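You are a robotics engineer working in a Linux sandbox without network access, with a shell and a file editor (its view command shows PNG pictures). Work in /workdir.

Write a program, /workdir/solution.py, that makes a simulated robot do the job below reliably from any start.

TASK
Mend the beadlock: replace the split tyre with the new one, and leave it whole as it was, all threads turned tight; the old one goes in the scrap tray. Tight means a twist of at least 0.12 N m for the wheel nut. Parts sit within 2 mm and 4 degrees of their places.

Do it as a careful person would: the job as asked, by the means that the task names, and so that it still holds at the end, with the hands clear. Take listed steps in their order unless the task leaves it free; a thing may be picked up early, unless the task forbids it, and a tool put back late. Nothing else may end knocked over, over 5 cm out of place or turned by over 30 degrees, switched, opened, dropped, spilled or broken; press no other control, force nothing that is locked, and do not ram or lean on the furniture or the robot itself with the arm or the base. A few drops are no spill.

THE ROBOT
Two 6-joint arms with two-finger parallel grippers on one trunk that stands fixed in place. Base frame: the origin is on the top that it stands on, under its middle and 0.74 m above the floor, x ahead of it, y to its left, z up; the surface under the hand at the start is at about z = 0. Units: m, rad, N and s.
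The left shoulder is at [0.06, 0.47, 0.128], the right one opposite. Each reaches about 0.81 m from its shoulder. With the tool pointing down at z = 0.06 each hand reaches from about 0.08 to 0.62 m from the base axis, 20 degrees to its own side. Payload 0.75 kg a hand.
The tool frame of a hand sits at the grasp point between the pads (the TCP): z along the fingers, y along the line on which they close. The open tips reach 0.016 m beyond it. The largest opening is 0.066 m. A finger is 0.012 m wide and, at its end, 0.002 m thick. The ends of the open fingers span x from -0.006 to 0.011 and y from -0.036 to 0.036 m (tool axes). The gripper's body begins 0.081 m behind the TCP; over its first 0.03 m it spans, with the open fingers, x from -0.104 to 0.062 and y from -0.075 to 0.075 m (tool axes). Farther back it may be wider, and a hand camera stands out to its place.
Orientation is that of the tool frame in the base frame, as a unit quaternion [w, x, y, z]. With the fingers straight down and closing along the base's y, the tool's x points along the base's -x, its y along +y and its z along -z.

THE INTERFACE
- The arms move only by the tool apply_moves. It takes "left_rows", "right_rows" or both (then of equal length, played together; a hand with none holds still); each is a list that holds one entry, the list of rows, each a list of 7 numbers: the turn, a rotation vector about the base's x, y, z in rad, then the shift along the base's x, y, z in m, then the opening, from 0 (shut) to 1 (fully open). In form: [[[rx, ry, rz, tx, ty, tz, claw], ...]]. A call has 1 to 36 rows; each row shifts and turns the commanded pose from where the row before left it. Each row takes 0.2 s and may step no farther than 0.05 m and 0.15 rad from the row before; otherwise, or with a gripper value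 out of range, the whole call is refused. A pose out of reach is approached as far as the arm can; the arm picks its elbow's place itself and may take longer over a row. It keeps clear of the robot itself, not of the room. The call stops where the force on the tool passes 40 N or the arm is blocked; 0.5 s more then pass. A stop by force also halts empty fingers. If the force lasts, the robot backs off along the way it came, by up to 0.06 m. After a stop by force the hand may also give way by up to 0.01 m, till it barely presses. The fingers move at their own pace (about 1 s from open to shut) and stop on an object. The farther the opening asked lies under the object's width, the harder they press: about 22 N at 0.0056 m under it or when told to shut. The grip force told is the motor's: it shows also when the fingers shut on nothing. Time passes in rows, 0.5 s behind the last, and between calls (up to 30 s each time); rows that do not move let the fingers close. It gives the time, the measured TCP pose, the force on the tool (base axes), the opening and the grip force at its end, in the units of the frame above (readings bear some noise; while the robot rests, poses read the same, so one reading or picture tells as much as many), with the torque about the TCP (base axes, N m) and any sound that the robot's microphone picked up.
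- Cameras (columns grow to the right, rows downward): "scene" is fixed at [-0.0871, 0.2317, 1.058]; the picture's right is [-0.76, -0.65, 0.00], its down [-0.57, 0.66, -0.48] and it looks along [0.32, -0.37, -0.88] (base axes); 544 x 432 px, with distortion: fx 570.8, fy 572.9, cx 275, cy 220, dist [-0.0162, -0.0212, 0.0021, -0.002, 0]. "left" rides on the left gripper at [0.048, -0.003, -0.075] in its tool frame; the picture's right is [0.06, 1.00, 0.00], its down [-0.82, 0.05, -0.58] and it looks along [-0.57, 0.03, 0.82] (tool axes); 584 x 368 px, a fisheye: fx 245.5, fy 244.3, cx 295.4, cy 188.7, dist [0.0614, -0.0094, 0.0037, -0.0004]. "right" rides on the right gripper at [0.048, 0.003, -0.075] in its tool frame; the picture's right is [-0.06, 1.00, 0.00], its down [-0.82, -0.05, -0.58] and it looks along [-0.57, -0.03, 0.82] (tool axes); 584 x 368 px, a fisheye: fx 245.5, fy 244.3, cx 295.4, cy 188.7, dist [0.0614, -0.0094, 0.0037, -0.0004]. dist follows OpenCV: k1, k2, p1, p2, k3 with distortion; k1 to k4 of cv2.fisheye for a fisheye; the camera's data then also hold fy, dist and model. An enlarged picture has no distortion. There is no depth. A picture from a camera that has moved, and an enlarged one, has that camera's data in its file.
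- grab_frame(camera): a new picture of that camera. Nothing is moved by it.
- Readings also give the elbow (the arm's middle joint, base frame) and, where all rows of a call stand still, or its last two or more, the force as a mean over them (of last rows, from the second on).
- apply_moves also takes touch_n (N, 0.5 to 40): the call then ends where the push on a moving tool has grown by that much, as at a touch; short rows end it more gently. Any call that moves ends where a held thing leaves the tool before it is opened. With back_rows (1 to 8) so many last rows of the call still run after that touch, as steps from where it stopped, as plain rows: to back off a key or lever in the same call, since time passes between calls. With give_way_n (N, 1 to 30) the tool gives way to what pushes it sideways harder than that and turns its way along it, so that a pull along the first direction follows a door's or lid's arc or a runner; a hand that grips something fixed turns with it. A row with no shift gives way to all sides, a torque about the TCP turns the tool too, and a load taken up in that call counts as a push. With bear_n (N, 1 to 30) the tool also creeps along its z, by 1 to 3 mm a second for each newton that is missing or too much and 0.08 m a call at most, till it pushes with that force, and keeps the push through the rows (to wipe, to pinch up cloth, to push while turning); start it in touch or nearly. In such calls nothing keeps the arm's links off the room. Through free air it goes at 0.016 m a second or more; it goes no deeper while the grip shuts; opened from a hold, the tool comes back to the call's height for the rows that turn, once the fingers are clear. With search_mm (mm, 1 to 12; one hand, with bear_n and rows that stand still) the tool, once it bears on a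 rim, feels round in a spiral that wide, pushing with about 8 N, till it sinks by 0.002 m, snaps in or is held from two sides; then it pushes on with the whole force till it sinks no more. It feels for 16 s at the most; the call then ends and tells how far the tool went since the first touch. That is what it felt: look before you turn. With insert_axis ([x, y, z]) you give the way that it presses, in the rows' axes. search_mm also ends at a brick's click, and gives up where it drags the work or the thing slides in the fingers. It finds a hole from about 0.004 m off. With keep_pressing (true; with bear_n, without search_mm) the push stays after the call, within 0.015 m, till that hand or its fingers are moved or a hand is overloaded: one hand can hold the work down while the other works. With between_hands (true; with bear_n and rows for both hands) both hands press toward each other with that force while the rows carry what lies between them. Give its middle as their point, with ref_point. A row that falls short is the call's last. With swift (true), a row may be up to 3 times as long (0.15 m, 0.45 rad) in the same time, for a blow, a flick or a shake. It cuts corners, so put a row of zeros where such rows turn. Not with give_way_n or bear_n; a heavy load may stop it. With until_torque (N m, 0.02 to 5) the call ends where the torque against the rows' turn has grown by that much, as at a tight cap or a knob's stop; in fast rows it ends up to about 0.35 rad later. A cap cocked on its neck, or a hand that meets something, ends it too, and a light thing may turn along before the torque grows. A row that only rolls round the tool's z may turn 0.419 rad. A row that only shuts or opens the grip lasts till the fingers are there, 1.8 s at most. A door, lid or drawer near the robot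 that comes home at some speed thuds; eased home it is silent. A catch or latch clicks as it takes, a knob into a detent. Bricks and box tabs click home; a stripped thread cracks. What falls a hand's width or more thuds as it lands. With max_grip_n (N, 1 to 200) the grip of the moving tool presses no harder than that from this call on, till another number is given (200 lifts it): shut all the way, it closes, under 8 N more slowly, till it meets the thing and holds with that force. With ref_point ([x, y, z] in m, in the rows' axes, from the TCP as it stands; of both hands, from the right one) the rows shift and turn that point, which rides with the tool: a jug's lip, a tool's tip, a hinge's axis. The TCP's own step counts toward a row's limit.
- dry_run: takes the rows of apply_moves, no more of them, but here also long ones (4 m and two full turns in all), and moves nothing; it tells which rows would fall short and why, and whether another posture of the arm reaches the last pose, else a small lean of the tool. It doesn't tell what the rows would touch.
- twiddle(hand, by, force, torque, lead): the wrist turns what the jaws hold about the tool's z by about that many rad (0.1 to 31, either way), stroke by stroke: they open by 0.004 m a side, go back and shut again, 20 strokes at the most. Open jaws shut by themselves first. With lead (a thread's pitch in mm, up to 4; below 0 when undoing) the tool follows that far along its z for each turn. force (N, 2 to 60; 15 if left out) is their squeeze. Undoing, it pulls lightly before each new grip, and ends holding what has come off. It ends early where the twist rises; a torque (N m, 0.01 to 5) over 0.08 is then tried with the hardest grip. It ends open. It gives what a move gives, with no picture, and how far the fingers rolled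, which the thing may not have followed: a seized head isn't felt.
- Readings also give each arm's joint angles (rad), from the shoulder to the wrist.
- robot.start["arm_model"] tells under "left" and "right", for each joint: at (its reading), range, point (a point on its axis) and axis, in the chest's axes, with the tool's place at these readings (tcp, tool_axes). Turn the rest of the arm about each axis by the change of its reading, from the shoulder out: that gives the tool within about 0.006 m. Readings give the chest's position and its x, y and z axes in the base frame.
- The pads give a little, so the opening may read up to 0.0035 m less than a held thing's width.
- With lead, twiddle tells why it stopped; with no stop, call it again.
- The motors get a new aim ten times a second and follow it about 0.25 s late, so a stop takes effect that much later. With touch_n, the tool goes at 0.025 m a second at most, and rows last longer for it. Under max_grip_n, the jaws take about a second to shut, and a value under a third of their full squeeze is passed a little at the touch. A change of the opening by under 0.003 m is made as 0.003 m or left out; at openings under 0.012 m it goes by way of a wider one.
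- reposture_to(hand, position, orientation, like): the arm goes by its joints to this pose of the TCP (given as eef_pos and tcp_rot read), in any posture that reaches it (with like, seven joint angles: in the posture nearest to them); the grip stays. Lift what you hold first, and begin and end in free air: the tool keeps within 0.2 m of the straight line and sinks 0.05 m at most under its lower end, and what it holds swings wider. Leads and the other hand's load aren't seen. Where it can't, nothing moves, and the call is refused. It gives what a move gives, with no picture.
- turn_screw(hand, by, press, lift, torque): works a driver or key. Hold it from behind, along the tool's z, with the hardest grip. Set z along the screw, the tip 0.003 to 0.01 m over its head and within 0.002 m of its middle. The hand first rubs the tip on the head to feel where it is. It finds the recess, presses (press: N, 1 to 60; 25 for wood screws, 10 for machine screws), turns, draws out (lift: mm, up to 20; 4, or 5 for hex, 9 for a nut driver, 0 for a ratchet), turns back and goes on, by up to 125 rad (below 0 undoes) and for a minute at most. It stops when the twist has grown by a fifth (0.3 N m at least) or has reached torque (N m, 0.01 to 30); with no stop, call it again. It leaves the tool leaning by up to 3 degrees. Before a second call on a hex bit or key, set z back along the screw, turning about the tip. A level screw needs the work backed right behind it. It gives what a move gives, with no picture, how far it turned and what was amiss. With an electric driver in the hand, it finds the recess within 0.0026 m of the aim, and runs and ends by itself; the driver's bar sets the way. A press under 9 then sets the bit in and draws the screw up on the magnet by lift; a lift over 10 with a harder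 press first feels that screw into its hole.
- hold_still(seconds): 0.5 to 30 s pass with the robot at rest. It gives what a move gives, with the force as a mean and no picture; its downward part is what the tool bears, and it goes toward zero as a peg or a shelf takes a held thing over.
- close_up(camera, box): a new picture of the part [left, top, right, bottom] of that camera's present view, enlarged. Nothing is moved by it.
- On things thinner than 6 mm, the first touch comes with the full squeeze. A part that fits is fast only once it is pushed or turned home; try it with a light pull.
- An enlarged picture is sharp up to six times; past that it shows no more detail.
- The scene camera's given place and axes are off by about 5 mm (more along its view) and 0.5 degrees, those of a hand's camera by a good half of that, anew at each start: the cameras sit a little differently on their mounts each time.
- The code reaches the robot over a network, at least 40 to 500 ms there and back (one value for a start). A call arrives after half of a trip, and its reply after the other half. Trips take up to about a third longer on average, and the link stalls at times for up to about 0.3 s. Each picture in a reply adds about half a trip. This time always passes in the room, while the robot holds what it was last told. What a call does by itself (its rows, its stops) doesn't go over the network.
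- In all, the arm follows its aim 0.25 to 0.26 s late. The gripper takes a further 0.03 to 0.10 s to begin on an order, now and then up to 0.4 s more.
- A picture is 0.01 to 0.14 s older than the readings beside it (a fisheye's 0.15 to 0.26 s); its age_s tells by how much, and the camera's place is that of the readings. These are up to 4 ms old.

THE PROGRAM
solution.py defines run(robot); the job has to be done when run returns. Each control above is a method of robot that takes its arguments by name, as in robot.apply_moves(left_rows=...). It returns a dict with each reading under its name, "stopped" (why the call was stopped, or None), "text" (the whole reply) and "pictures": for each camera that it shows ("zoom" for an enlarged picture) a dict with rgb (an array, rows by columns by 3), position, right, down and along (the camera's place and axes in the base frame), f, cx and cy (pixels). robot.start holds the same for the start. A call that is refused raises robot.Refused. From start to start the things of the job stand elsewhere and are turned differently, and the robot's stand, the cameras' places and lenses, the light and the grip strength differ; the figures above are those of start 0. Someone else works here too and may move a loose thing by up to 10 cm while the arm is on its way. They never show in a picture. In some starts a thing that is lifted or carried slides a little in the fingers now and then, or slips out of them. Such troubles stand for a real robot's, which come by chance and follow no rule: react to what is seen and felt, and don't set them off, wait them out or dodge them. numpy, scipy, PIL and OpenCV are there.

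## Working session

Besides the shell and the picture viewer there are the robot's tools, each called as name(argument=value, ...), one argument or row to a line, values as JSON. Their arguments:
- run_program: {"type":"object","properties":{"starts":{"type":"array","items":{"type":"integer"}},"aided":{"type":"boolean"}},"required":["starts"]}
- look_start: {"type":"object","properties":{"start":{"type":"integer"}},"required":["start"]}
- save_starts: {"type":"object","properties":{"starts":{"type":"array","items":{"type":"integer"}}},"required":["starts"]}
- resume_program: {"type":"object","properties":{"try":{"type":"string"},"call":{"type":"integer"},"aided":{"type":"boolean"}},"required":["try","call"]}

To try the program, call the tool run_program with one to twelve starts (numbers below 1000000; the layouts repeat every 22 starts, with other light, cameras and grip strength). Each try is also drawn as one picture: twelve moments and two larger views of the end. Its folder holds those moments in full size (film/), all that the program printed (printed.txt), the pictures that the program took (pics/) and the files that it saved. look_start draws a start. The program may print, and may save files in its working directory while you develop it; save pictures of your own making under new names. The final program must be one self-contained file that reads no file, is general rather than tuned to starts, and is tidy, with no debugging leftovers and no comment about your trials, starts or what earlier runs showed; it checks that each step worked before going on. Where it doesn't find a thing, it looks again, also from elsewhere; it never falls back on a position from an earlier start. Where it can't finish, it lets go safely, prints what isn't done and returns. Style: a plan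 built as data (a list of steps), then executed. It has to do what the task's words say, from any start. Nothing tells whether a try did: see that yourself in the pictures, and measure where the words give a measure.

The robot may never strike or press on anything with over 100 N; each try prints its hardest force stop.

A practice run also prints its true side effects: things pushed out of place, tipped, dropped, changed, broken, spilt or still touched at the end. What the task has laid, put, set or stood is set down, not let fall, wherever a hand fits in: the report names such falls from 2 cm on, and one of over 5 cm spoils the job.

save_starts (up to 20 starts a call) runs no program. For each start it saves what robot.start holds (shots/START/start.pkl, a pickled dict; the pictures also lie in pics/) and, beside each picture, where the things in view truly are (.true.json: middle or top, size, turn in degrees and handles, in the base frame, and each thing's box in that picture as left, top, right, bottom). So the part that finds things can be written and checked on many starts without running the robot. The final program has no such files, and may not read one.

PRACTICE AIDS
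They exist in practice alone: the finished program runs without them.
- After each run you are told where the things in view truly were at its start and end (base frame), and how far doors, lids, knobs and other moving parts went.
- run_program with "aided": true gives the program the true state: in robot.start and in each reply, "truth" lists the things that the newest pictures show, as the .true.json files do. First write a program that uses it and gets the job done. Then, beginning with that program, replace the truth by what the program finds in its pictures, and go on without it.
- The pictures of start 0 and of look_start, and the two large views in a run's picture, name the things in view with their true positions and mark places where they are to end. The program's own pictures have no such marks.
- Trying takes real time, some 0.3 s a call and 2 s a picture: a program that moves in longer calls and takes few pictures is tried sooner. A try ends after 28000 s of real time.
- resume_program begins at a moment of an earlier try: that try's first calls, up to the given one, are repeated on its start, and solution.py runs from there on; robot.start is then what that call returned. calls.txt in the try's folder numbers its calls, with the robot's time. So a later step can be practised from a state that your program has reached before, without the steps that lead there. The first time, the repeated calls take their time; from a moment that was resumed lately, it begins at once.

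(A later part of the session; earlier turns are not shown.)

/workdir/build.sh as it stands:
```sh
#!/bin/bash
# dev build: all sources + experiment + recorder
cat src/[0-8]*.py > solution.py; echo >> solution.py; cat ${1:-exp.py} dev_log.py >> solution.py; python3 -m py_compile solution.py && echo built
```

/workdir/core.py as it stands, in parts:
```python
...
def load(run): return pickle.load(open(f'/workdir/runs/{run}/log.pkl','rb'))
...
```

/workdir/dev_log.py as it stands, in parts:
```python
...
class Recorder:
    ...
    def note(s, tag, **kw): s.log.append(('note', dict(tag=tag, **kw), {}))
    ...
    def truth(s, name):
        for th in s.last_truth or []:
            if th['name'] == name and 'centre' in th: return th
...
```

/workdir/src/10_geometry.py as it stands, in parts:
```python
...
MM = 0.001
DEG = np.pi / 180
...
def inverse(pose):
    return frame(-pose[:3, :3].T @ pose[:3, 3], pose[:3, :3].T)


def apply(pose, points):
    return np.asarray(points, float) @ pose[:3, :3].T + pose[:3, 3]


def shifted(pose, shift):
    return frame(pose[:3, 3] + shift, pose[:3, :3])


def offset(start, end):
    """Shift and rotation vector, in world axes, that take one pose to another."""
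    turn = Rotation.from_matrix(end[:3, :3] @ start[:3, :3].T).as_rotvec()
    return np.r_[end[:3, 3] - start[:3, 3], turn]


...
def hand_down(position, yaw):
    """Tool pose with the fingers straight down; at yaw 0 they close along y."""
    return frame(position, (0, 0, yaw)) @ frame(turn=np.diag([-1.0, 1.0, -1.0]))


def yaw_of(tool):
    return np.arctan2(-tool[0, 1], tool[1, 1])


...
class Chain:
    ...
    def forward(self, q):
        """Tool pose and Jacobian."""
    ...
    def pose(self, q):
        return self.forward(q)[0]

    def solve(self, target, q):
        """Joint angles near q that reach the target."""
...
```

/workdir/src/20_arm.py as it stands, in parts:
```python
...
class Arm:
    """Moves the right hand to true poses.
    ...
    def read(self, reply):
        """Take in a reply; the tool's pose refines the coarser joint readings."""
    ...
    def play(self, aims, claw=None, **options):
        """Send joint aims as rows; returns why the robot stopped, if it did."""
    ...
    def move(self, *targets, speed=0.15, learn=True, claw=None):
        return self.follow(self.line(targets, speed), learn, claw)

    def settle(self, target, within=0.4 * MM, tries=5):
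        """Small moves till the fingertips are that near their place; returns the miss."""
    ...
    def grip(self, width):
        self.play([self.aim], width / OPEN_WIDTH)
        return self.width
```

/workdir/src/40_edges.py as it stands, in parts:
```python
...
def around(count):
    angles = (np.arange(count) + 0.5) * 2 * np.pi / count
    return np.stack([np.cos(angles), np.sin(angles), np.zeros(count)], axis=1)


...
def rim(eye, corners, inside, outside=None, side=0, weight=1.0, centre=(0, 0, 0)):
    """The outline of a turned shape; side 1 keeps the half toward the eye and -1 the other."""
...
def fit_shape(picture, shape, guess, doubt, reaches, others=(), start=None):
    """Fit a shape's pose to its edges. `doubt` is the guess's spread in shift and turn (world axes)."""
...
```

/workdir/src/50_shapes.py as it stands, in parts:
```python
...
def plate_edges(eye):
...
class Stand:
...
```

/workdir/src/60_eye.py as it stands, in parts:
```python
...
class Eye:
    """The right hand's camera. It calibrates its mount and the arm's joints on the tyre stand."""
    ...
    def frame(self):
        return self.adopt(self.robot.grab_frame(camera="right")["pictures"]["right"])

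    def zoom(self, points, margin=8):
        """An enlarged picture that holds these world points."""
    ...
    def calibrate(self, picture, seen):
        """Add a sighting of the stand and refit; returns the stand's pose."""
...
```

```bash
cd /workdir && cat exp.py dev_log.py core.py devview.py mont.py; ls src
```

```text
def cyl(c,r,z0,z1): return np.concatenate([around(12)*r*MM+[c[0],c[1],z*MM] for z in (z0,z1)])
def experiment(robot):
    arm=Arm(robot); eye=Eye(robot,arm)
    c=np.array(robot.truth('wheel nut')['centre']); stand=frame([c[0],c[1],0])
    def spts(): return np.r_[apply(stand,np.array([[x,y,0] for x in(-38,38) for y in(-55,55)])*MM),cyl(stand[:3,3],28,60,102)]
    def tr(tag,*names):
        print(tag,robot.n(),'tcp',(arm.pose[:3,3]*1000).round(1),'w',arm.width,arm.reply['right_grip_force'],'F',arm.reply['right_force'],arm.reply['stopped'],[(n[:9],t['centre'],t['yaw'],t['tilt']) for n in names for t in [robot.truth(n)] if t])
    def shot(tag,pts=None):
        p=eye.zoom(spts() if pts is None else pts); robot.note(tag,pose=p.pose,tool=arm.pose,stand=stand); return p
    for d,yaw in (([0,0,.2],0),([0,0,.15],0.9),([0,0,.15],-0.9),([-.05,.06,.16],0),([-.05,-.06,.16],0),([0,0,.14],0)):
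        arm.move(hand_down(stand[:3,3]+d,yaw)); p=eye.zoom(spts(),25 if not eye.sightings else 8)
        f=fit_shape(p,Stand(),stand,[.01,.01,.01,.05,.05,.1],(45,30,15,8,4,3))
        stand=eye.calibrate(p,f.pose); robot.note('calib',pose=p.pose,seen=f.pose)
        print(f.count,round(f.share,2),stand[:2,3],(arm.zero/DEG).round(2),(inverse(eye.told_mount)@eye.mount)[:3,3]*1000)
    robot.note('cal',zero=arm.zero,mount=eye.mount,stand=stand)
    S=stand[:3,3].copy()
    arm.move(hand_down(S+[-0.1,0,.2],0))
    for w in (66,52,28,10,0,66):
        arm.grip(w*MM); shot('fingers%d'%w,apply(arm.pose,np.array([[0,-42,16],[0,42,16],[0,0,0]])*MM))
    def goto(xy,z,speed=0.04):
        T=hand_down([xy[0],xy[1],z*MM],0); arm.move(T,speed=speed); arm.settle(T,0.6*MM,3)
    def tips(z): return z+16
    goto(S,140,0.15); arm.grip(40*MM); goto(S,tips(89.5)); shot('atnut')
    arm.grip(0); tr('nut gripped','wheel nut'); shot('nutgrip')
    for k in range(8):
        r=robot.twiddle(hand='right',by=-6.28,force=15,lead=-1.5); arm.read(r); arm.lost_aim(); print(r['text'].split('chest axes')[-1].split('\n',1)[-1], '|', [x for x in r if not x.startswith(('left','right','chest'))]); 
        shot('tw'); tr('twiddle yaw %.2f'%yaw_of(arm.pose),'wheel nut')
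        if k==0: print(r['text'])
        if arm.width<0.031: break


# ---- development only: record every call
import pickle as _pickle, time as _time, sys as _sys, traceback as _tb
np.set_printoptions(precision=4, suppress=True, linewidth=220)
class Recorder:
    def __init__(s, robot):
        s._r = robot; s.start = robot.start; s.Refused = robot.Refused; s.log = [('start', {}, robot.start)]; s.last_truth = robot.start.get('truth')
    def __getattr__(s, name):
        fn = getattr(s._r, name)
        def call(**kw):
            r = fn(**kw); s.log.append((name, kw, r)); s.last_truth = r.get('truth', s.last_truth); return r
        return call
    def note(s, tag, **kw): s.log.append(('note', dict(tag=tag, **kw), {}))
    def save(s): _pickle.dump(s.log, open('log.pkl', 'wb'))
    def truth(s, name):
        for th in s.last_truth or []:
            if th['name'] == name and 'centre' in th: return th
    def n(s): return sum(1 for l in s.log if l[0] not in ('note', 'start'))
def run(robot):
    rec = Recorder(robot); out = _sys.stdout; f = open('out.txt', 'w'); _sys.stdout = f
    try: experiment(rec)
    except Exception: _tb.print_exc(file=f); _tb.print_exc(file=out)
    finally:
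        _sys.stdout = out; f.close(); rec.save()
import glob, pickle
for _f in sorted(glob.glob('/workdir/src/[0-8]*.py')): exec(compile(open(_f).read(),_f,'exec'))
np.set_printoptions(precision=4, suppress=True, linewidth=220)
def load(run): return pickle.load(open(f'/workdir/runs/{run}/log.pkl','rb'))
class Fake:
    def __init__(s,start): s.start=start
from core import *
from PIL import Image
def draw(pic,shape,pose,others=(),reach=3,scale=1):
    im=np.ascontiguousarray(pic.rgb.copy())
    if scale!=1: im=cv2.resize(im,None,fx=scale,fy=scale,interpolation=cv2.INTER_CUBIC)
    eye=apply(inverse(pose),pic.pose[:3,3]); bodies=[(pose,shape.solids,-0.4*MM)]+[(a,s,1.5*MM) for a,s in others]
    for e in shape.edges(eye):
        P=apply(pose,e.points); keep=np.ones(len(P),bool)
        for b,s,m in bodies: keep&=~hidden(P,pic.pose[:3,3],b,s,m)
        pts,px,n,_=find_edges(pic,e,pose,reach,bodies)
        for p,q in zip(e.points[keep],pic.project(P[keep])):
            ok=len(pts) and np.abs(pts-p).sum(1).min()<1e-9
            cv2.circle(im,tuple(np.round((q+0.5)*scale-0.5).astype(int).tolist()),1,(0,255,0) if ok else (255,0,255),-1)
    return im
def sheet(ims,cols,out='/workdir/tmp/a.png',maxw=2000,labels=None):
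    w=max(i.shape[1] for i in ims); h=max(i.shape[0] for i in ims); rows=(len(ims)+cols-1)//cols
    W=np.zeros((h*rows,w*cols,3),np.uint8)
    for k,i in enumerate(ims):
        i=np.ascontiguousarray(i.copy())
        if labels: cv2.putText(i,str(labels[k]),(4,22),cv2.FONT_HERSHEY_SIMPLEX,0.7,(0,255,0),2)
        W[(k//cols)*h:(k//cols)*h+i.shape[0],(k%cols)*w:(k%cols)*w+i.shape[1]]=i
    if W.shape[1]>maxw: W=cv2.resize(W,(maxw,int(W.shape[0]*maxw/W.shape[1])),interpolation=cv2.INTER_AREA)
    Image.fromarray(W).save(out)
import sys
from PIL import Image, ImageDraw
out=sys.argv[1]; cols=int(sys.argv[2]); fs=sys.argv[3:]
ims=[Image.open(f).convert('RGB') for f in fs]
w=max(i.width for i in ims); h=max(i.height for i in ims)
rows=(len(ims)+cols-1)//cols
W=Image.new('RGB',(w*cols,h*rows))
for k,(im,f) in enumerate(zip(ims,fs)):
    ImageDraw.Draw(im).text((4,4),f.split('/')[-1],fill=(0,255,0),font_size=16)
    W.paste(im,((k%cols)*w,(k//cols)*h))
if W.width>2000:
    W=W.resize((2000,int(W.height*2000/W.width)),Image.LANCZOS)
W.save(out)
10_geometry.py
20_arm.py
30_camera.py
40_edges.py
50_shapes.py
60_eye.py
```

```bash
cd /workdir && cat runs/009_start0/out.txt | cut -c1-420 | head -60; ls runs/009_start0 runs/009_start0/pics | head -50
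```

```text
189 0.8 [ 0.3526 -0.1517] [ 0.    0.09  0.04 -2.1  -0.73  0.06] [ 0.0037 -0.087   0.1121]
165 0.78 [ 0.352  -0.1533] [ 0.    0.13  0.01 -2.11 -0.71  0.73] [-1.6305 -0.4092 -0.1737]
159 0.78 [ 0.3524 -0.1542] [ 0.    0.13  0.12 -2.19 -0.73  0.48] [-2.3971 -0.1105 -0.4956]
120 0.56 [ 0.3525 -0.1535] [ 0.    0.33 -0.11 -2.08 -0.58  5.93] [-2.133  -0.1614 -0.7712]
112 0.52 [ 0.3521 -0.1539] [ 0.    0.18  0.1  -2.06 -0.68  5.8 ] [-2.2264 -0.2795 -0.8233]
178 0.77 [ 0.3521 -0.1538] [ 0.    0.2   0.06 -2.06 -0.64  5.8 ] [-2.2501 -0.2632 -0.7378]
nut gripped 34 tcp [ 352.6 -153.7  104.3] w 0.0267 21.8 F [3.1, 2.6, 1.5] None [('wheel nut', [0.347, -0.15, 0.094], -90.0, 0)]
fingers rolled: -3.683
strokes: 4 | ['stopped', 'text', 'time', 'fingers rolled', 'strokes', 'truth', 'pictures']
twiddle yaw -2.48 37 tcp [ 352.1 -152.1   76.6] w 0.066 0.0 F [3.0, 2.2, 2.1] None [('wheel nut', [0.347, -0.15, 0.095], 99.0, 0)]
time: 128.3
left_eef_pos: [0.3008, 0.4699, 0.3255]
left_tcp_rot: [-0.004, -0.001, 1.0, 0.0]
left_force: [0.5, -0.5, -0.8]
left_mean force: [0.08, -0.11, -0.08]
left_ft_torque: [-0.01, 0.0, -0.01]
left_gripper_width: 0.066
left_grip_force: 0.0
left_joint angles: [0.002, -0.335, 0.0, 1.585, 0.0, 1.899, 0.002]
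left_elbow: [0.0181, 0.4699, 0.431]
right_eef_pos: [0.3465, -0.1485, 0.0785]
right_tcp_rot: [0.002, 0.93, 0.368, -0.008]
right_force: [3.0, 2.2, 2.1]
right_mean force: [1.62, 1.55, 1.05]
right_ft_torque: [-0.16, 0.23, -0.03]
right_gripper_width: 0.066
right_grip_force: 0.0
right_joint angles: [0.841, 0.34, 0.0, 1.616, 0.003, 1.203, -3.054]
right_elbow: [0.164, -0.3541, 0.3912]
chest position: [0.0, 0.0, 0.128]
chest axes: [[1.0, 0.0, 0.0], [0.0, 1.0, 0.0], [0.0, 0.0, 1.0]]
fingers rolled: -3.683
strokes: 4
fingers rolled: -0.052
strokes: 3
stopped: the arm has no room for the strokes | ['stopped', 'text', 'time', 'fingers rolled', 'strokes', 'truth', 'pictures']
twiddle yaw -2.94 39 tcp [ 352.1 -151.9   62.3] w 0.0567 12.5 F [1.2, 0.6, 8.2] the arm has no room for the strokes [('wheel nut', [0.347, -0.15, 0.095], 99.0, 0)]
fingers rolled: -2.374
strokes: 3 | ['stopped', 'text', 'time', 'fingers rolled', 'strokes', 'truth', 'pictures']
twiddle yaw -2.95 41 tcp [ 347.  -153.8   43.1] w 0.0657 0.1 F [3.4, 3.4, 1.7] None [('wheel nut', [0.347, -0.15, 0.095], 99.0, 0)]
fingers rolled: -1.1
strokes: 4 | ['stopped', 'text', 'time', 'fingers rolled', 'strokes', 'truth', 'pictures']
twiddle yaw -2.38 43 tcp [ 350.9 -151.5   29.3] w 0.0657 0.0 F [0.5, 0.3, 0.6] None [('wheel nut', [0.347, -0.15, 0.095], 137.0, 0)]
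fingers rolled: -2.758
strokes: 3
stopped: the arm has no room for the strokes | ['stopped', 'text', 'time', 'fingers rolled', 'strokes', 'truth', 'pictures']
twiddle yaw -2.42 45 tcp [ 350.1 -156.7   30.5] w 0.0505 13.9 F [-5.3, -6.9, 0.0] the arm has no room for the strokes [('wheel nut', [0.347, -0.15, 0.095], 134.0, 0)]
fingers rolled: -2.827
strokes: 4 | ['stopped', 'text', 'time', 'fingers rolled', 'strokes', 'truth', 'pictures']
twiddle yaw -2.37 47 tcp [ 349.5 -157.7   30.7] w 0.0657 0.0 F [3.5, 4.4, 0.8] None [('wheel nut', [0.347, -0.15, 0.095], -152.0, 0)]
fingers rolled: -1.484
strokes: 4
stopped: the arm has no room for the strokes | ['stopped', 'text', 'time', 'fingers rolled', 'strokes', 'truth', 'pictures']
twiddle yaw 2.98 49 tcp [ 352.1 -156.3   30.1] w 0.0508 22.3 F [2.7, 2.7, 2.9] the arm has no room for the strokes [('wheel nut', [0.347, -0.15, 0.095], -99.0, 0)]
fingers rolled: -1.815
strokes: 5 | ['stopped', 'text', 'time', 'fingers rolled', 'strokes', 'truth', 'pictures']
twiddle yaw -2.58 51 tcp [ 350.7 -157.    33.6] w 0.066 0.1 F [1.0, 0.4, 1.3] None [('wheel nut', [0.347, -0.15, 0.095], -95.0, 0)]
runs/009_start0:
calls.txt
film
film.png
log.pkl
out.txt
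pics
printed.txt
solution.py

runs/009_start0/pics:
000_left.json
000_left.png
000_right.json
000_right.png
000_scene.json
000_scene.png
002_zoom.json
002_zoom.png
005_zoom.json
005_zoom.png
008_zoom.json
008_zoom.png
010_zoom.json
010_zoom.png
013_zoom.json
013_zoom.png
015_zoom.json
015_zoom.png
019_zoom.json
019_zoom.png
021_zoom.json
021_zoom.png
023_zoom.json
023_zoom.png
026_zoom.json
026_zoom.png
028_zoom.json
028_zoom.png
030_zoom.json
030_zoom.png
041_zoom.json
041_zoom.png
043_zoom.json
043_zoom.png
046_zoom.json
046_zoom.png
049_zoom.json
049_zoom.png
052_zoom.json
```

View /workdir/start0/pics/000_scene.png

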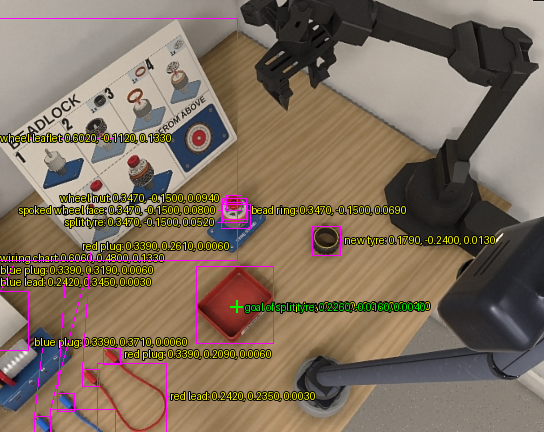

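```bash
cd /workdir && cat > exp.py <<'EOF'
def cyl(c,r,z0,z1): return np.concatenate([around(12)*r*MM+[c[0],c[1],z*MM] for z in (z0,z1)])
def experiment(robot):
    arm=Arm(robot); eye=Eye(robot,arm)
    c=np.array(robot.truth('wheel nut')['centre']); stand=frame([c[0],c[1],0])
    def spts(): return np.r_[apply(stand,np.array([[x,y,0] for x in(-38,38) for y in(-55,55)])*MM),cyl(stand[:3,3],28,60,102)]
    def tr(tag,*names):
        print(tag,robot.n(),'tcp',(arm.pose[:3,3]*1000).round(1),'q6 %.2f'%arm.q[5],'w',arm.width,arm.reply['right_grip_force'],'F',arm.reply['right_force'],'T',arm.reply['right_ft_torque'],arm.reply['stopped'],[(n[:9],t['centre'],t['yaw'],t['tilt']) for n in names for t in [robot.truth(n)] if t])
    def shot(tag,pts=None):
        p=eye.zoom(spts() if pts is None else pts); robot.note(tag,pose=p.pose,tool=arm.pose,stand=stand); return p
    for d,yaw in (([0,0,.2],0),([0,0,.15],0.9),([0,0,.15],-0.9),([-.05,.06,.16],0),([-.05,-.06,.16],0),([0,0,.14],0)):
        arm.move(hand_down(stand[:3,3]+d,yaw)); p=eye.zoom(spts(),25 if not eye.sightings else 8)
        f=fit_shape(p,Stand(),stand,[.01,.01,.01,.05,.05,.1],(45,30,15,8,4,3))
        stand=eye.calibrate(p,f.pose); robot.note('calib',pose=p.pose,seen=f.pose)
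    print(f.count,round(f.share,2),stand[:2,3],(arm.zero/DEG).round(2),(inverse(eye.told_mount)@eye.mount)[:3,3]*1000)
    robot.note('cal',zero=arm.zero,mount=eye.mount,stand=stand)
    S=stand[:3,3].copy()
    def goto(xy,z,speed=0.04,yaw=None):
        T=hand_down([xy[0],xy[1],z*MM],yaw_of(arm.pose) if yaw is None else yaw); arm.move(T,speed=speed); arm.settle(T,0.6*MM,3)
    def roll(q6,rise=0):
        n=int(abs(q6-arm.aim[5])/0.14)+1
        J=arm.chain.forward(arm.q)[1]; dq=np.linalg.solve(J,[0,0,rise,0,0,0]); dq[5]=q6-arm.aim[5]
        return arm.play([arm.aim+dq*(k+1)/n for k in range(n)])
    def tips(z): return z+16
    arm.grip(40*MM); roll(2.6); goto(S,125); goto(S,tips(89.5)); shot('atnut'); tr('at','wheel nut')
    for k in range(8):
        arm.grip(0); tr('gripped')
        roll(-2.6,0.8*MM); shot('rolled'); tr('rolled','wheel nut','spoked wheel face')
        z0=arm.pose[2,3]; here=arm.pose; aim=arm.aim.copy()
        arm.move(shifted(here,(0,0,5*MM)),speed=0.02,learn=False); shot('pull'); tr('pull','wheel nut')
        if arm.pose[2,3]-z0>3*MM: break
        arm.play([aim]); arm.grip(40*MM); roll(2.6); tr('back')
    arm.move(shifted(arm.pose,(0,0,30*MM)),speed=0.04); shot('off'); tr('off','wheel nut')
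    robot.note('state',zero=arm.zero,mount=eye.mount,stand=stand,aim=arm.aim,band=arm.band)
EOF
./build.sh
```

```text
built
```

run_program(
  starts=[0],
  aided=true,
)

```text
start 0: the program ran to its end; ended at 60 s after 31 calls; force stops 0; side effects: none; picture: runs/010_start0/film.png
truly, at the start (base frame, m): new tyre middle [0.179, -0.24, 0.013], turned -150.0 degrees; bead ring middle [0.347, -0.15, 0.069], turned -90.0 degrees; spoked wheel face middle [0.347, -0.15, 0.08], turned -90.0 degrees; wheel nut middle [0.347, -0.15, 0.094], turned -90.0 degrees; split tyre middle [0.347, -0.15, 0.052], turned -90.0 degrees; scrap tray top [0.226, -0.016, 0.004], turned -92.0 degrees; white plug middle [0.339, 0.429, 0.005], turned -90.0 degrees; blue plug middle [0.339, 0.371, 0.006], turned -90.0 degrees; blue lead middle [0.242, 0.345, 0.003]; blue plug middle [0.339, 0.319, 0.006], turned -90.0 degrees; wiring chart middle [0.606, 0.48, 0.133], turned -90.0 degrees; red plug middle [0.339, 0.261, 0.006], turned -90.0 degrees; red lead middle [0.242, 0.235, 0.003]; red plug middle [0.339, 0.209, 0.006], turned -90.0 degrees; wheel leaflet middle [0.602, -0.112, 0.133], turned -92.0 degrees; scrap tray middle [0.226, -0.016, 0.015], turned -92.0 degrees
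truly, at the end (base frame, m): new tyre middle [0.179, -0.24, 0.013], turned -150.0 degrees; bead ring middle [0.347, -0.15, 0.069], turned -90.0 degrees; spoked wheel face middle [0.347, -0.15, 0.08], turned -89.0 degrees; wheel nut middle [0.347, -0.15, 0.095], turned -159.0 degrees; split tyre middle [0.347, -0.15, 0.052], turned -90.0 degrees; scrap tray top [0.226, -0.016, 0.004], turned -92.0 degrees; scrap tray middle [0.226, -0.016, 0.015], turned -92.0 degrees; wheel leaflet middle [0.602, -0.112, 0.133], turned -92.0 degrees; white plug middle [0.339, 0.429, 0.005], turned -90.0 degrees; blue plug middle [0.339, 0.371, 0.006], turned -90.0 degrees; blue lead middle [0.242, 0.345, 0.003]; blue plug middle [0.339, 0.319, 0.006], turned -90.0 degrees; red plug middle [0.339, 0.209, 0.006], turned -90.0 degrees; wiring chart middle [0.606, 0.48, 0.133], turned -90.0 degrees; red plug middle [0.339, 0.261, 0.006], turned -90.0 degrees; red lead middle [0.242, 0.235, 0.003]
```

```bash
cd /workdir && cat runs/010_start0/out.txt | cut -c1-320; ls runs/010_start0/pics/*zoom.png; python3 mont.py tmp/a.png 4 $(ls runs/010_start0/pics/*zoom.png | tail -4)
```

```text
181 0.78 [ 0.3518 -0.1541] [ 0.    0.13  0.15 -2.05 -0.65  5.85] [-2.2529 -0.2476 -0.6745]
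at 23 tcp [ 352.  -154.2  107.1] q6 2.60 w 0.04 0.1 F [1.9, 1.2, -0.7] T [0.24, -0.13, -0.02] None [('wheel nut', [0.347, -0.15, 0.094], -90.0, 0)]
gripped 24 tcp [ 351.8 -153.7  107.1] q6 2.60 w 0.027 21.7 F [0.1, 2.3, 0.1] T [0.05, -0.23, -0.02] None []
rolled 27 tcp [ 351.2 -154.4  108.1] q6 -2.59 w 0.0267 22.5 F [-3.9, -1.8, -1.0] T [0.32, -0.17, -0.06] None [('wheel nut', [0.347, -0.15, 0.095], -156.0, 0), ('spoked wh', [0.347, -0.15, 0.08], -89.0, 0)]
pull 29 tcp [ 349.7 -154.6  112. ] q6 -2.60 w 0.0267 21.7 F [1.9, 2.7, -2.6] T [-0.29, 0.07, 0.03] None [('wheel nut', [0.347, -0.15, 0.095], -158.0, 0)]
off 31 tcp [ 348.6 -156.2  136.4] q6 -2.60 w 0.0 16.8 F [0.0, -1.0, -0.5] T [0.18, -0.09, -0.04] stopped in row 5 (right hand): the held thing left the tool; the commanded pose is now the measured one [('wheel nut', [0.347, -0.15, 0.095], -159.0, 0)]
runs/010_start0/pics/002_zoom.png
runs/010_start0/pics/005_zoom.png
runs/010_start0/pics/008_zoom.png
runs/010_start0/pics/010_zoom.png
runs/010_start0/pics/013_zoom.png
runs/010_start0/pics/015_zoom.png
runs/010_start0/pics/029_zoom.png
runs/010_start0/pics/035_zoom.png
runs/010_start0/pics/037_zoom.png
runs/010_start0/pics/040_zoom.png
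```

View /workdir/tmp/a.png

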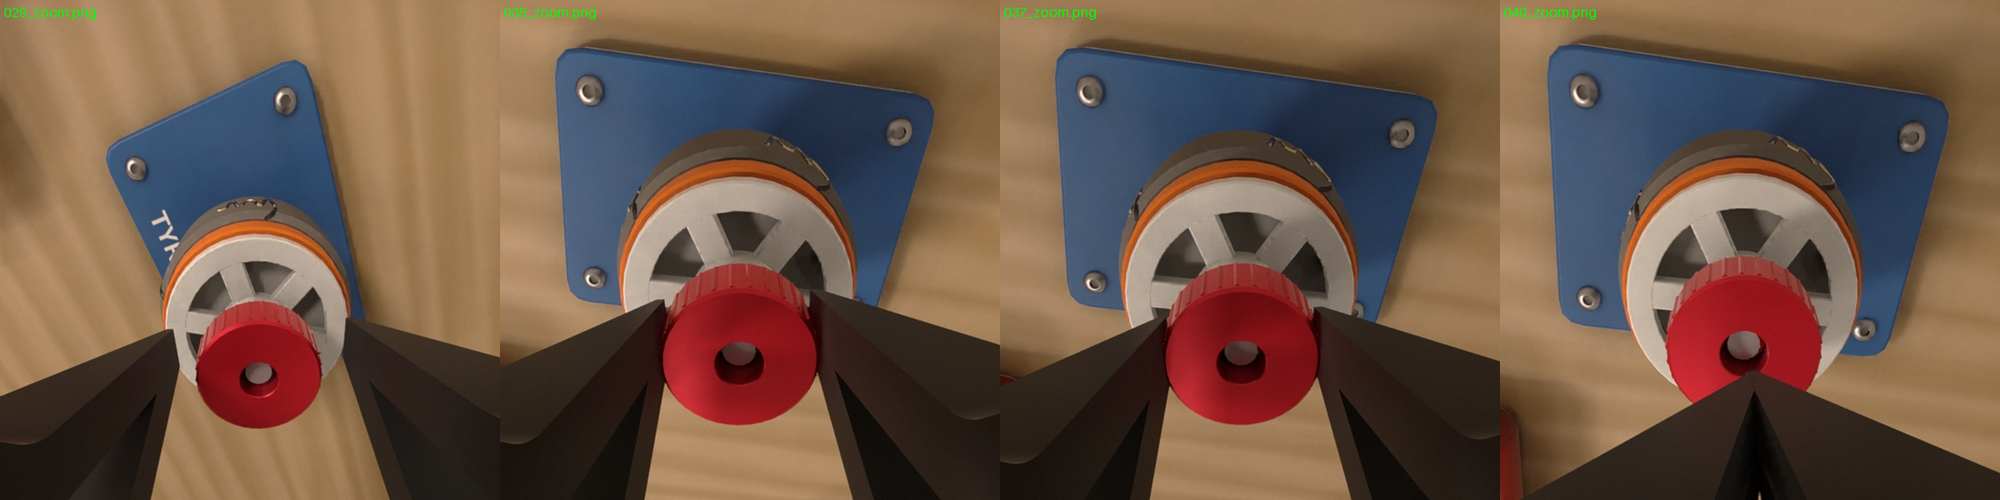

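```bash
cd /workdir && python3 - <<'EOF'
s=open('exp.py').read()
a=s.index("    for k in range(8):"); b=s.index("    arm.move(shifted(arm.pose,(0,0,30*MM))")
s=s[:a]+'''    def true_tool(tag):
        p=shot(tag); f=fit_shape(p,Plate(),stand,[.004,.004,.004,.02,.02,.02],(15,8,4,3))
        T=stand@inverse(f.pose)@arm.pose; print('   vis',(T[:3,3]*1000).round(1),'read',(arm.pose[:3,3]*1000).round(1),(offset(arm.pose,T)[3:]/DEG).round(2),f.count); return T
    for k in range(12):
        arm.grip(0); tr('gripped')
        roll(-2.6,0.8*MM); T0=true_tool('rolled'); tr('rolled','wheel nut','spoked wheel face')
        here=arm.pose; aim=arm.aim.copy()
        arm.move(shifted(here,(0,0,5*MM)),speed=0.02,learn=False); T1=true_tool('pull'); tr('pull','wheel nut')
        if T1[2,3]-T0[2,3]>2.8*MM: break
        arm.play([aim]); arm.grip(40*MM); roll(2.6); tr('back')
'''+s[b:]
s='''class Plate:
    solids = Stand.solids
    def edges(self, eye): return plate_edges(eye)+[rim(eye, [(26, 65)], "orange", side=1)]
'''+s
open('exp.py','w').write(s)
EOF
./build.sh
```

```text
built
```

run_program(
  starts=[0],
  aided=true,
)

```text
start 0: the program ran to its end; ended at 60 s after 31 calls; force stops 0; side effects: none; picture: runs/011_start0/film.png
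truly, at the start (base frame, m): new tyre middle [0.179, -0.24, 0.013], turned -150.0 degrees; bead ring middle [0.347, -0.15, 0.069], turned -90.0 degrees; spoked wheel face middle [0.347, -0.15, 0.08], turned -90.0 degrees; wheel nut middle [0.347, -0.15, 0.094], turned -90.0 degrees; split tyre middle [0.347, -0.15, 0.052], turned -90.0 degrees; scrap tray top [0.226, -0.016, 0.004], turned -92.0 degrees; white plug middle [0.339, 0.429, 0.005], turned -90.0 degrees; blue plug middle [0.339, 0.371, 0.006], turned -90.0 degrees; blue lead middle [0.242, 0.345, 0.003]; blue plug middle [0.339, 0.319, 0.006], turned -90.0 degrees; wiring chart middle [0.606, 0.48, 0.133], turned -90.0 degrees; red plug middle [0.339, 0.261, 0.006], turned -90.0 degrees; red lead middle [0.242, 0.235, 0.003]; red plug middle [0.339, 0.209, 0.006], turned -90.0 degrees; wheel leaflet middle [0.602, -0.112, 0.133], turned -92.0 degrees; scrap tray middle [0.226, -0.016, 0.015], turned -92.0 degrees
truly, at the end (base frame, m): new tyre middle [0.179, -0.24, 0.013], turned -150.0 degrees; bead ring middle [0.347, -0.15, 0.069], turned -90.0 degrees; spoked wheel face middle [0.347, -0.15, 0.08], turned -89.0 degrees; wheel nut middle [0.347, -0.15, 0.095], turned -159.0 degrees; split tyre middle [0.347, -0.15, 0.052], turned -90.0 degrees; scrap tray top [0.226, -0.016, 0.004], turned -92.0 degrees; scrap tray middle [0.226, -0.016, 0.015], turned -92.0 degrees; wheel leaflet middle [0.602, -0.112, 0.133], turned -92.0 degrees; white plug middle [0.339, 0.429, 0.005], turned -90.0 degrees; blue plug middle [0.339, 0.371, 0.006], turned -90.0 degrees; blue lead middle [0.242, 0.345, 0.003]; blue plug middle [0.339, 0.319, 0.006], turned -90.0 degrees; red plug middle [0.339, 0.209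, 0.006], turned -90.0 degrees; wiring chart middle [0.606, 0.48, 0.133], turned -90.0 degrees; red plug middle [0.339, 0.261, 0.006], turned -90.0 degrees; red lead middle [0.242, 0.235, 0.003]
```

```bash
cd /workdir && cat runs/011_start0/out.txt | cut -c1-250; python3 mont.py tmp/a.png 4 $(ls runs/011_start0/pics/*zoom.png | tail -4)
```

```text
176 0.76 [ 0.352  -0.1539] [ 0.    0.18  0.09 -2.05 -0.65  5.85] [-2.2423 -0.2364 -0.7004]
at 23 tcp [ 352.  -154.9  106. ] q6 2.60 w 0.04 0.1 F [0.5, 1.6, -1.8] T [0.17, -0.09, -0.02] None [('wheel nut', [0.347, -0.15, 0.094], -90.0, 0)]
gripped 24 tcp [ 351.6 -155.3  106.2] q6 2.60 w 0.027 22.1 F [-1.8, -0.6, -0.8] T [0.29, -0.13, -0.02] None []
   vis [ 350.7 -153.9  107. ] read [ 350.8 -154.2  107. ] [-0.16 -0.21  0.03] 130
rolled 27 tcp [ 350.8 -154.2  107. ] q6 -2.59 w 0.0267 22.0 F [-2.4, -1.3, 0.2] T [0.1, -0.16, -0.08] None [('wheel nut', [0.347, -0.15, 0.095], -158.0, 0), ('spoked wh', [0.347, -0.15, 0.08], -89.0, 0)]
   vis [ 348.9 -154.2  112.5] read [ 349.  -154.5  112.4] [-0.16 -0.2   0.01] 135
pull 29 tcp [ 349.  -154.5  112.4] q6 -2.59 w 0.0267 22.0 F [-1.3, 0.3, -3.3] T [-0.14, 0.18, 0.08] None [('wheel nut', [0.347, -0.15, 0.095], -159.0, 0)]
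off 31 tcp [ 348.1 -156.5  134.3] q6 -2.59 w 0.0 17.0 F [-0.6, -0.5, -0.6] T [0.16, -0.05, 0.01] stopped in row 5 (right hand): the held thing left the tool; the commanded pose is now the measured one [('wheel nut', [0.347, -0.15, 0.095], -159.0, 0)]
```

View /workdir/tmp/a.png

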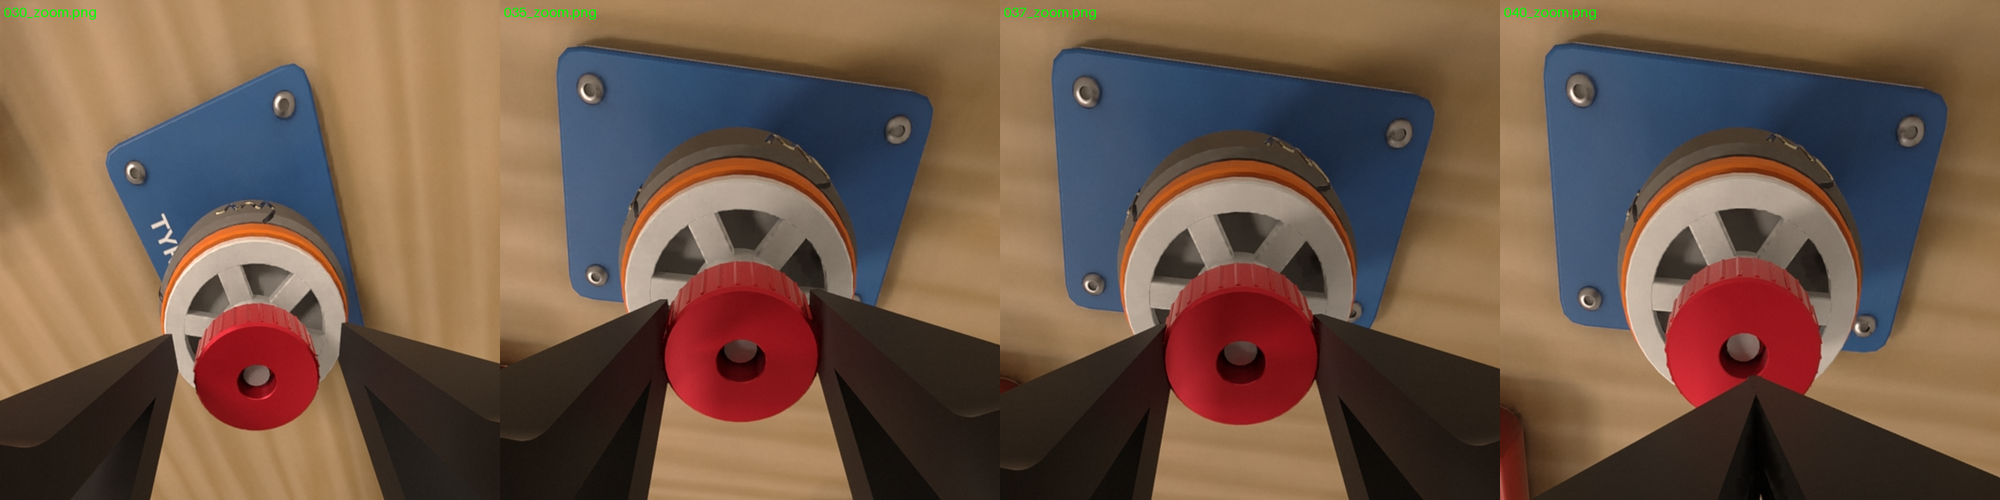

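```bash
cd /workdir && python3 - <<'EOF'
s=open('exp.py').read()
a=s.index("    for k in range(12):"); b=s.index("    arm.move(shifted(arm.pose,(0,0,30*MM))")
s=s[:a]+'''    class Nut:
        solids=[(0,14,0,14.4)]
        def edges(self,eye): return [rim(eye,[(13.95,0),(13.95,14.4)],"red")]
    def look(tag):
        p=shot(tag); f=fit_shape(p,Plate(),stand,[.004,.004,.004,.02,.02,.02],(15,8,4,3))
        g=fit_shape(p,Nut(),shifted(f.pose,(0,0,nz[0])),[1e-5,1e-5,.01,1e-5,1e-5,1e-5],(20,8,4,3)); nz[0]=(inverse(f.pose)@g.pose)[2,3]
        T=stand@inverse(f.pose)@arm.pose; t=robot.truth('wheel nut'); print(tag,robot.n(),'vis',(T[:3,3]*1000).round(1),'nutz %.2f'%(nz[0]*1000),g.count,t['centre'],t['yaw'],t['tilt'],'w',arm.width,'F',arm.reply['right_force'],arm.reply['right_ft_torque'][2]); return T
    nz=[87*MM]; look('start')
    for k in range(12):
        arm.grip(0)
        roll(-2.6,0.8*MM); look('rolled'); z0=nz[0]
        here=arm.pose
        arm.move(shifted(here,(0,0,4*MM)),speed=0.02,learn=False); look('  pull')
        if nz[0]-z0>2*MM: break
        arm.grip(40*MM); roll(2.6); goto(S,tips(z0/MM+2.5))
'''+s[b:]
open('exp.py','w').write(s)
EOF
./build.sh
```

```text
built
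```

run_program(
  starts=[0],
  aided=true,
)

```text
start 0: the program ran to its end; ended at 276 s after 120 calls; force stops 0; side effects: beadlock nut is still touched; picture: runs/012_start0/film.png
truly, at the start (base frame, m): new tyre middle [0.179, -0.24, 0.013], turned -150.0 degrees; bead ring middle [0.347, -0.15, 0.069], turned -90.0 degrees; spoked wheel face middle [0.347, -0.15, 0.08], turned -90.0 degrees; wheel nut middle [0.347, -0.15, 0.094], turned -90.0 degrees; split tyre middle [0.347, -0.15, 0.052], turned -90.0 degrees; scrap tray top [0.226, -0.016, 0.004], turned -92.0 degrees; white plug middle [0.339, 0.429, 0.005], turned -90.0 degrees; blue plug middle [0.339, 0.371, 0.006], turned -90.0 degrees; blue lead middle [0.242, 0.345, 0.003]; blue plug middle [0.339, 0.319, 0.006], turned -90.0 degrees; wiring chart middle [0.606, 0.48, 0.133], turned -90.0 degrees; red plug middle [0.339, 0.261, 0.006], turned -90.0 degrees; red lead middle [0.242, 0.235, 0.003]; red plug middle [0.339, 0.209, 0.006], turned -90.0 degrees; wheel leaflet middle [0.602, -0.112, 0.133], turned -92.0 degrees; scrap tray middle [0.226, -0.016, 0.015], turned -92.0 degrees
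truly, at the end (base frame, m): new tyre middle [0.179, -0.24, 0.013], turned -150.0 degrees; bead ring middle [0.347, -0.15, 0.069], turned -90.0 degrees; spoked wheel face middle [0.347, -0.15, 0.08], turned -89.0 degrees; wheel nut middle [0.347, -0.149, 0.138], turned 114.0 degrees; split tyre middle [0.347, -0.15, 0.052], turned -90.0 degrees; scrap tray top [0.226, -0.016, 0.004], turned -92.0 degrees; scrap tray middle [0.226, -0.016, 0.015], turned -92.0 degrees; wheel leaflet middle [0.602, -0.112, 0.133], turned -92.0 degrees; white plug middle [0.339, 0.429, 0.005], turned -90.0 degrees; blue plug middle [0.339, 0.371, 0.006], turned -90.0 degrees; blue lead middle [0.242, 0.345, 0.003]; blue plug middle [0.339, 0.319, 0.006], turned -90.0 degrees; wiring chart middle [0.606, 0.48, 0.133], turned -90.0 degrees; red plug middle [0.339, 0.209, 0.006], turned -90.0 degrees; red plug middle [0.339, 0.261, 0.006], turned -90.0 degrees; red lead middle [0.242, 0.235, 0.003]
```

```bash
cd /workdir && cat runs/012_start0/out.txt | cut -c1-250; python3 mont.py tmp/a.png 4 $(ls runs/012_start0/pics/*zoom.png | tail -4)
```

```text
180 0.78 [ 0.3519 -0.154 ] [ 0.    0.16  0.1  -2.06 -0.64  5.81] [-2.2507 -0.3058 -0.6718]
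at 23 tcp [ 350.7 -155.2  104.9] q6 2.60 w 0.04 0.1 F [1.1, 2.2, -2.2] T [0.21, -0.11, -0.03] None [('wheel nut', [0.347, -0.15, 0.094], -90.0, 0)]
start 24 vis [ 350.6 -155.3  104.7] nutz 86.90 26 [0.347, -0.15, 0.094] -90.0 0 w 0.04 F [1.1, 2.2, -2.2] -0.03
rolled 28 vis [ 350.6 -154.   106.1] nutz 87.68 18 [0.347, -0.15, 0.095] -159.0 0 w 0.0267 F [-1.5, -1.5, -2.0] -0.07
  pull 30 vis [ 349.1 -154.3  109.8] nutz 87.67 18 [0.347, -0.15, 0.095] -159.0 0 w 0.0267 F [1.2, 2.9, -3.3] 0.03
rolled 40 vis [ 350.7 -154.   107.6] nutz 88.71 19 [0.347, -0.15, 0.096] 137.0 0 w 0.0267 F [-3.9, -2.6, 0.1] -0.09
  pull 42 vis [ 349.5 -154.2  109.9] nutz 88.66 19 [0.347, -0.15, 0.096] 137.0 0 w 0.0267 F [3.5, 4.3, -6.5] 0.01
rolled 51 vis [ 351.1 -153.9  107.9] nutz 89.73 19 [0.347, -0.15, 0.097] 74.0 0 w 0.027 F [-3.2, -2.7, -0.1] -0.07
  pull 53 vis [ 350.1 -154.1  109.9] nutz 89.71 19 [0.347, -0.15, 0.097] 73.0 0 w 0.027 F [4.8, 7.1, 0.2] 0.02
rolled 64 vis [ 351.4 -153.9  109.4] nutz 90.75 17 [0.347, -0.15, 0.098] 10.0 0 w 0.0267 F [-2.2, -2.5, -0.4] -0.05
  pull 66 vis [ 350.6 -154.1  111.2] nutz 90.73 20 [0.347, -0.15, 0.098] 10.0 0 w 0.0267 F [0.7, 0.9, -6.9] -0.02
rolled 77 vis [ 351.  -154.   110.6] nutz 91.77 18 [0.347, -0.15, 0.099] -51.0 0 w 0.027 F [-4.6, -5.9, -2.3] -0.09
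  pull 79 vis [ 350.3 -154.2  112.1] nutz 91.80 18 [0.347, -0.15, 0.099] -48.0 0 w 0.0267 F [0.3, -0.2, -7.5] -0.01
rolled 90 vis [ 351.  -154.   111.9] nutz 92.87 18 [0.347, -0.15, 0.1] -113.0 0 w 0.0267 F [-3.3, -3.4, 0.4] -0.07
  pull 92 vis [ 350.  -154.2  114.1] nutz 92.80 16 [0.347, -0.15, 0.1] -113.0 0 w 0.0267 F [1.4, 3.9, 0.0] 0.02
rolled 103 vis [ 351.2 -154.   111.1] nutz 93.83 18 [0.347, -0.15, 0.101] -179.0 0 w 0.0267 F [-2.8, -3.3, -1.4] -0.07
  pull 105 vis [ 350.8 -154.2  112.5] nutz 93.81 18 [0.347, -0.15, 0.101] -178.0 0 w 0.0267 F [-0.3, 0.0, -8.8] 0.01
rolled 116 vis [ 351.  -154.   116.8] nutz 99.00 18 [0.347, -0.15, 0.106] 114.0 2 w 0.0267 F [-3.2, -5.1, -0.5] 0.0
  pull 118 vis [ 351.5 -153.   120.6] nutz 102.54 10 [0.347, -0.149, 0.11] 114.0 2 w 0.0267 F [3.7, 3.7, 2.2] -0.01
off 120 tcp [ 351.4 -154.3  149.1] q6 -2.60 w 0.0267 22.1 F [2.2, 2.8, -0.2] T [-0.08, -0.09, 0.01] None [('wheel nut', [0.347, -0.149, 0.138], 114.0, 2)]
```

View /workdir/tmp/a.png

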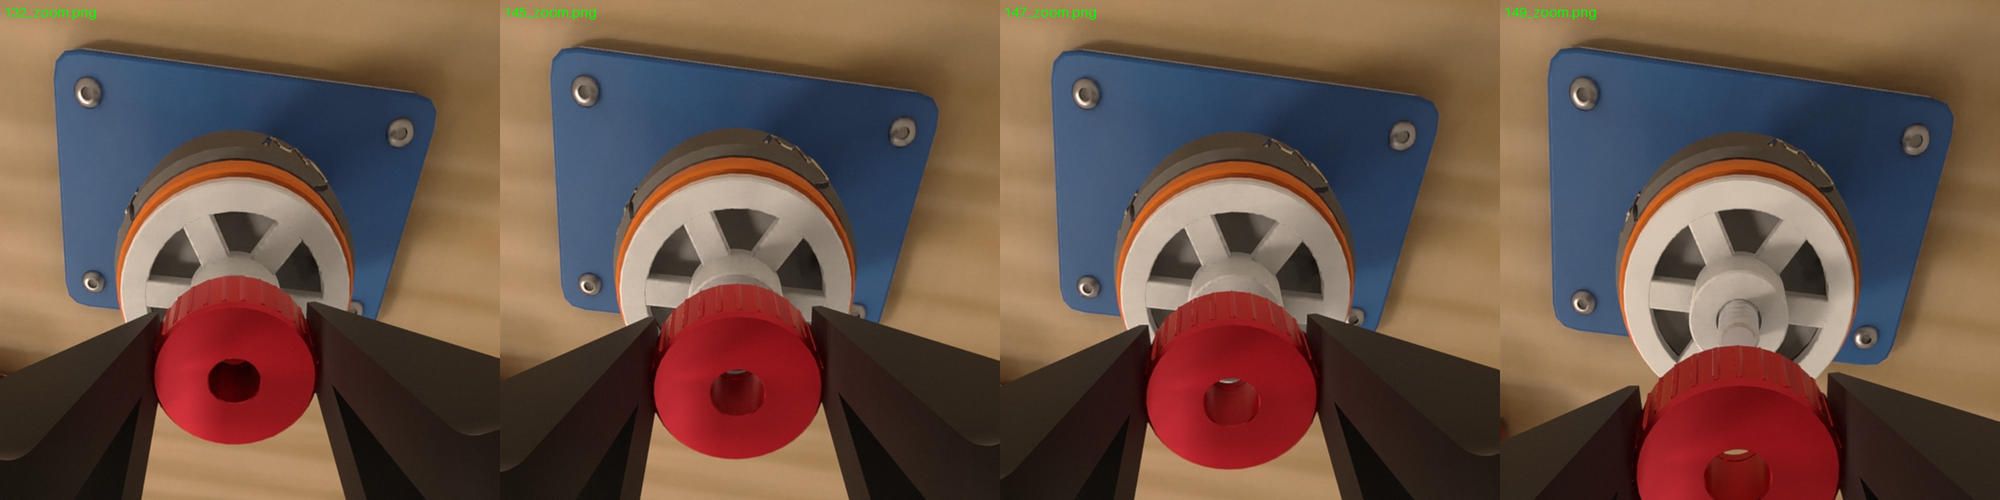

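```bash
cd /workdir && cat > dev_resume.py <<'EOF'
# builds a literal with the state noted in an earlier run, for resume_program
import sys, pickle, base64, zlib
log=pickle.load(open(f'/workdir/runs/{sys.argv[1]}/log.pkl','rb'))
n=0; best=None
for name,kw,r in log:
    if name=='note':
        if kw['tag']==sys.argv[2]: best=(n,kw)
    elif name!='start': n+=1
start=log[0][2]
if 'arm_model' not in start: start=[kw for nm,kw,r in log if nm=='note' and kw['tag']=='origin'][0]['start']
start=dict(start); start['pictures']={'right':start['pictures']['right']}
blob=base64.b85encode(zlib.compress(pickle.dumps(dict(start=start,**best[1]))))
print('import pickle as _p, base64 as _b, zlib as _z\nSAVED=_p.loads(_z.decompress(_b.b85decode(%r)))'%blob)
print('calls before the note',best[0],file=sys.stderr)
EOF
python3 dev_resume.py 012_start0 state > tmp/saved.py; tail -3 runs/012_start0/calls.txt | cut -c1-200
cat > exp_b.py <<'EOF'
def cyl(c,r,z0,z1): return np.concatenate([around(12)*r*MM+[c[0],c[1],z*MM] for z in (z0,z1)])
def experiment(robot):
    now=robot.start; robot.start=SAVED['start']; robot.note('origin',start=SAVED['start'])
    arm=Arm(robot); eye=Eye(robot,arm)
    arm.zero,eye.mount,stand,arm.aim,arm.band=[SAVED[k] for k in ('zero','mount','stand','aim','band')]; arm.claw=0
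    arm.read(robot.hold_still(seconds=0.5))
    S=stand[:3,3].copy()
    def spts(): return np.r_[apply(stand,np.array([[x,y,0] for x in(-38,38) for y in(-55,55)])*MM),cyl(stand[:3,3],28,60,102)]
    def tr(tag,*names):
        print(tag,robot.n(),'tcp',(arm.pose[:3,3]*1000).round(1),'w',arm.width,arm.reply['right_grip_force'],'F',arm.reply['right_force'],arm.reply['stopped'],[(n[:9],t['centre'],t['yaw'],t['tilt']) for n in names for t in [robot.truth(n)] if t])
    def shot(tag,pts=None):
        p=eye.zoom(spts() if pts is None else pts); robot.note(tag,pose=p.pose,tool=arm.pose,stand=stand); return p
    def hand(tag): return shot(tag,apply(arm.pose,np.array([[x,y,z] for x in(-29,29) for y in(-36,36) for z in (0,25)])*MM))
    def goto(xy,z,speed=0.05,yaw=0):
        T=hand_down([xy[0],xy[1],z*MM],yaw); arm.move(T,speed=speed); arm.settle(T,0.6*MM,3)
    def roll(q6):
        n=int(abs(q6-arm.aim[5])/0.14)+1; dq=np.zeros(6); dq[5]=q6-arm.aim[5]
        return arm.play([arm.aim+dq*(k+1)/n for k in range(n)])
    def views(tag):
        for d,yaw in (([-.06,0,.13],0),([-.04,0.03,.15],0),([0,0,.15],0.9),([0.045,0,.17],0),([0,0,.14],0)):
            arm.move(hand_down(S+d,yaw)); shot(tag); shot(tag+'_top',cyl(S,28,39,100))
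    def park(name,xy,ztips,w):
        goto(xy,170,0.15); hand(name+'_hand'); goto(xy,ztips+16+25,0.15); hand(name+'_low'); tr('low',name); goto(xy,ztips+16,0.03); hand(name+'_down'); tr('down',name)
        arm.grip(w*MM); hand(name+'_open'); tr('open',name)
        goto(xy,ztips+16+30); shot(name+'_parked',cyl(xy,32,0,26)); goto(xy,ztips+16+60); shot(name+'_parked',cyl(xy,32,0,26)); tr('parked',name); goto(xy,160,0.15); arm.grip(66*MM)
    def take(name,ztips,w):
        arm.grip(w*MM); goto(S,130); goto(S,ztips+16); shot(name+'_at'); arm.grip(0); shot(name+'_grip'); tr('grip',name)
        for dz in (4,10,20,30): goto(S,ztips+16+dz,0.02); shot(name+'_lift'); tr(' lift',name,'split tyre')
        goto(S,150); shot(name+'_above')
    roll(0.84)
    park('wheel nut',(0.38,-0.28),2.5,45); views('face_on')
    robot.note('state1',zero=arm.zero,mount=eye.mount,stand=stand,aim=arm.aim,band=arm.band)
    take('spoked wheel face',79,32); park('spoked wheel face',(0.30,-0.27),6,35); views('ring_on')
    take('bead ring',67,66); park('bead ring',(0.33,-0.36),2,66); views('tyre_on')
    take('split tyre',50,66); park('split tyre',(0.233,-0.019),15,66); views('bare')
    robot.note('state',zero=arm.zero,mount=eye.mount,stand=stand,aim=arm.aim,band=arm.band)
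EOF
cat tmp/saved.py exp_b.py > tmp/e.py; ./build.sh tmp/e.py
```

```text
118 273.1 s close_up
119 275.7 s apply_moves
120 276.0 s close_up
builtcalls before the note 120
```

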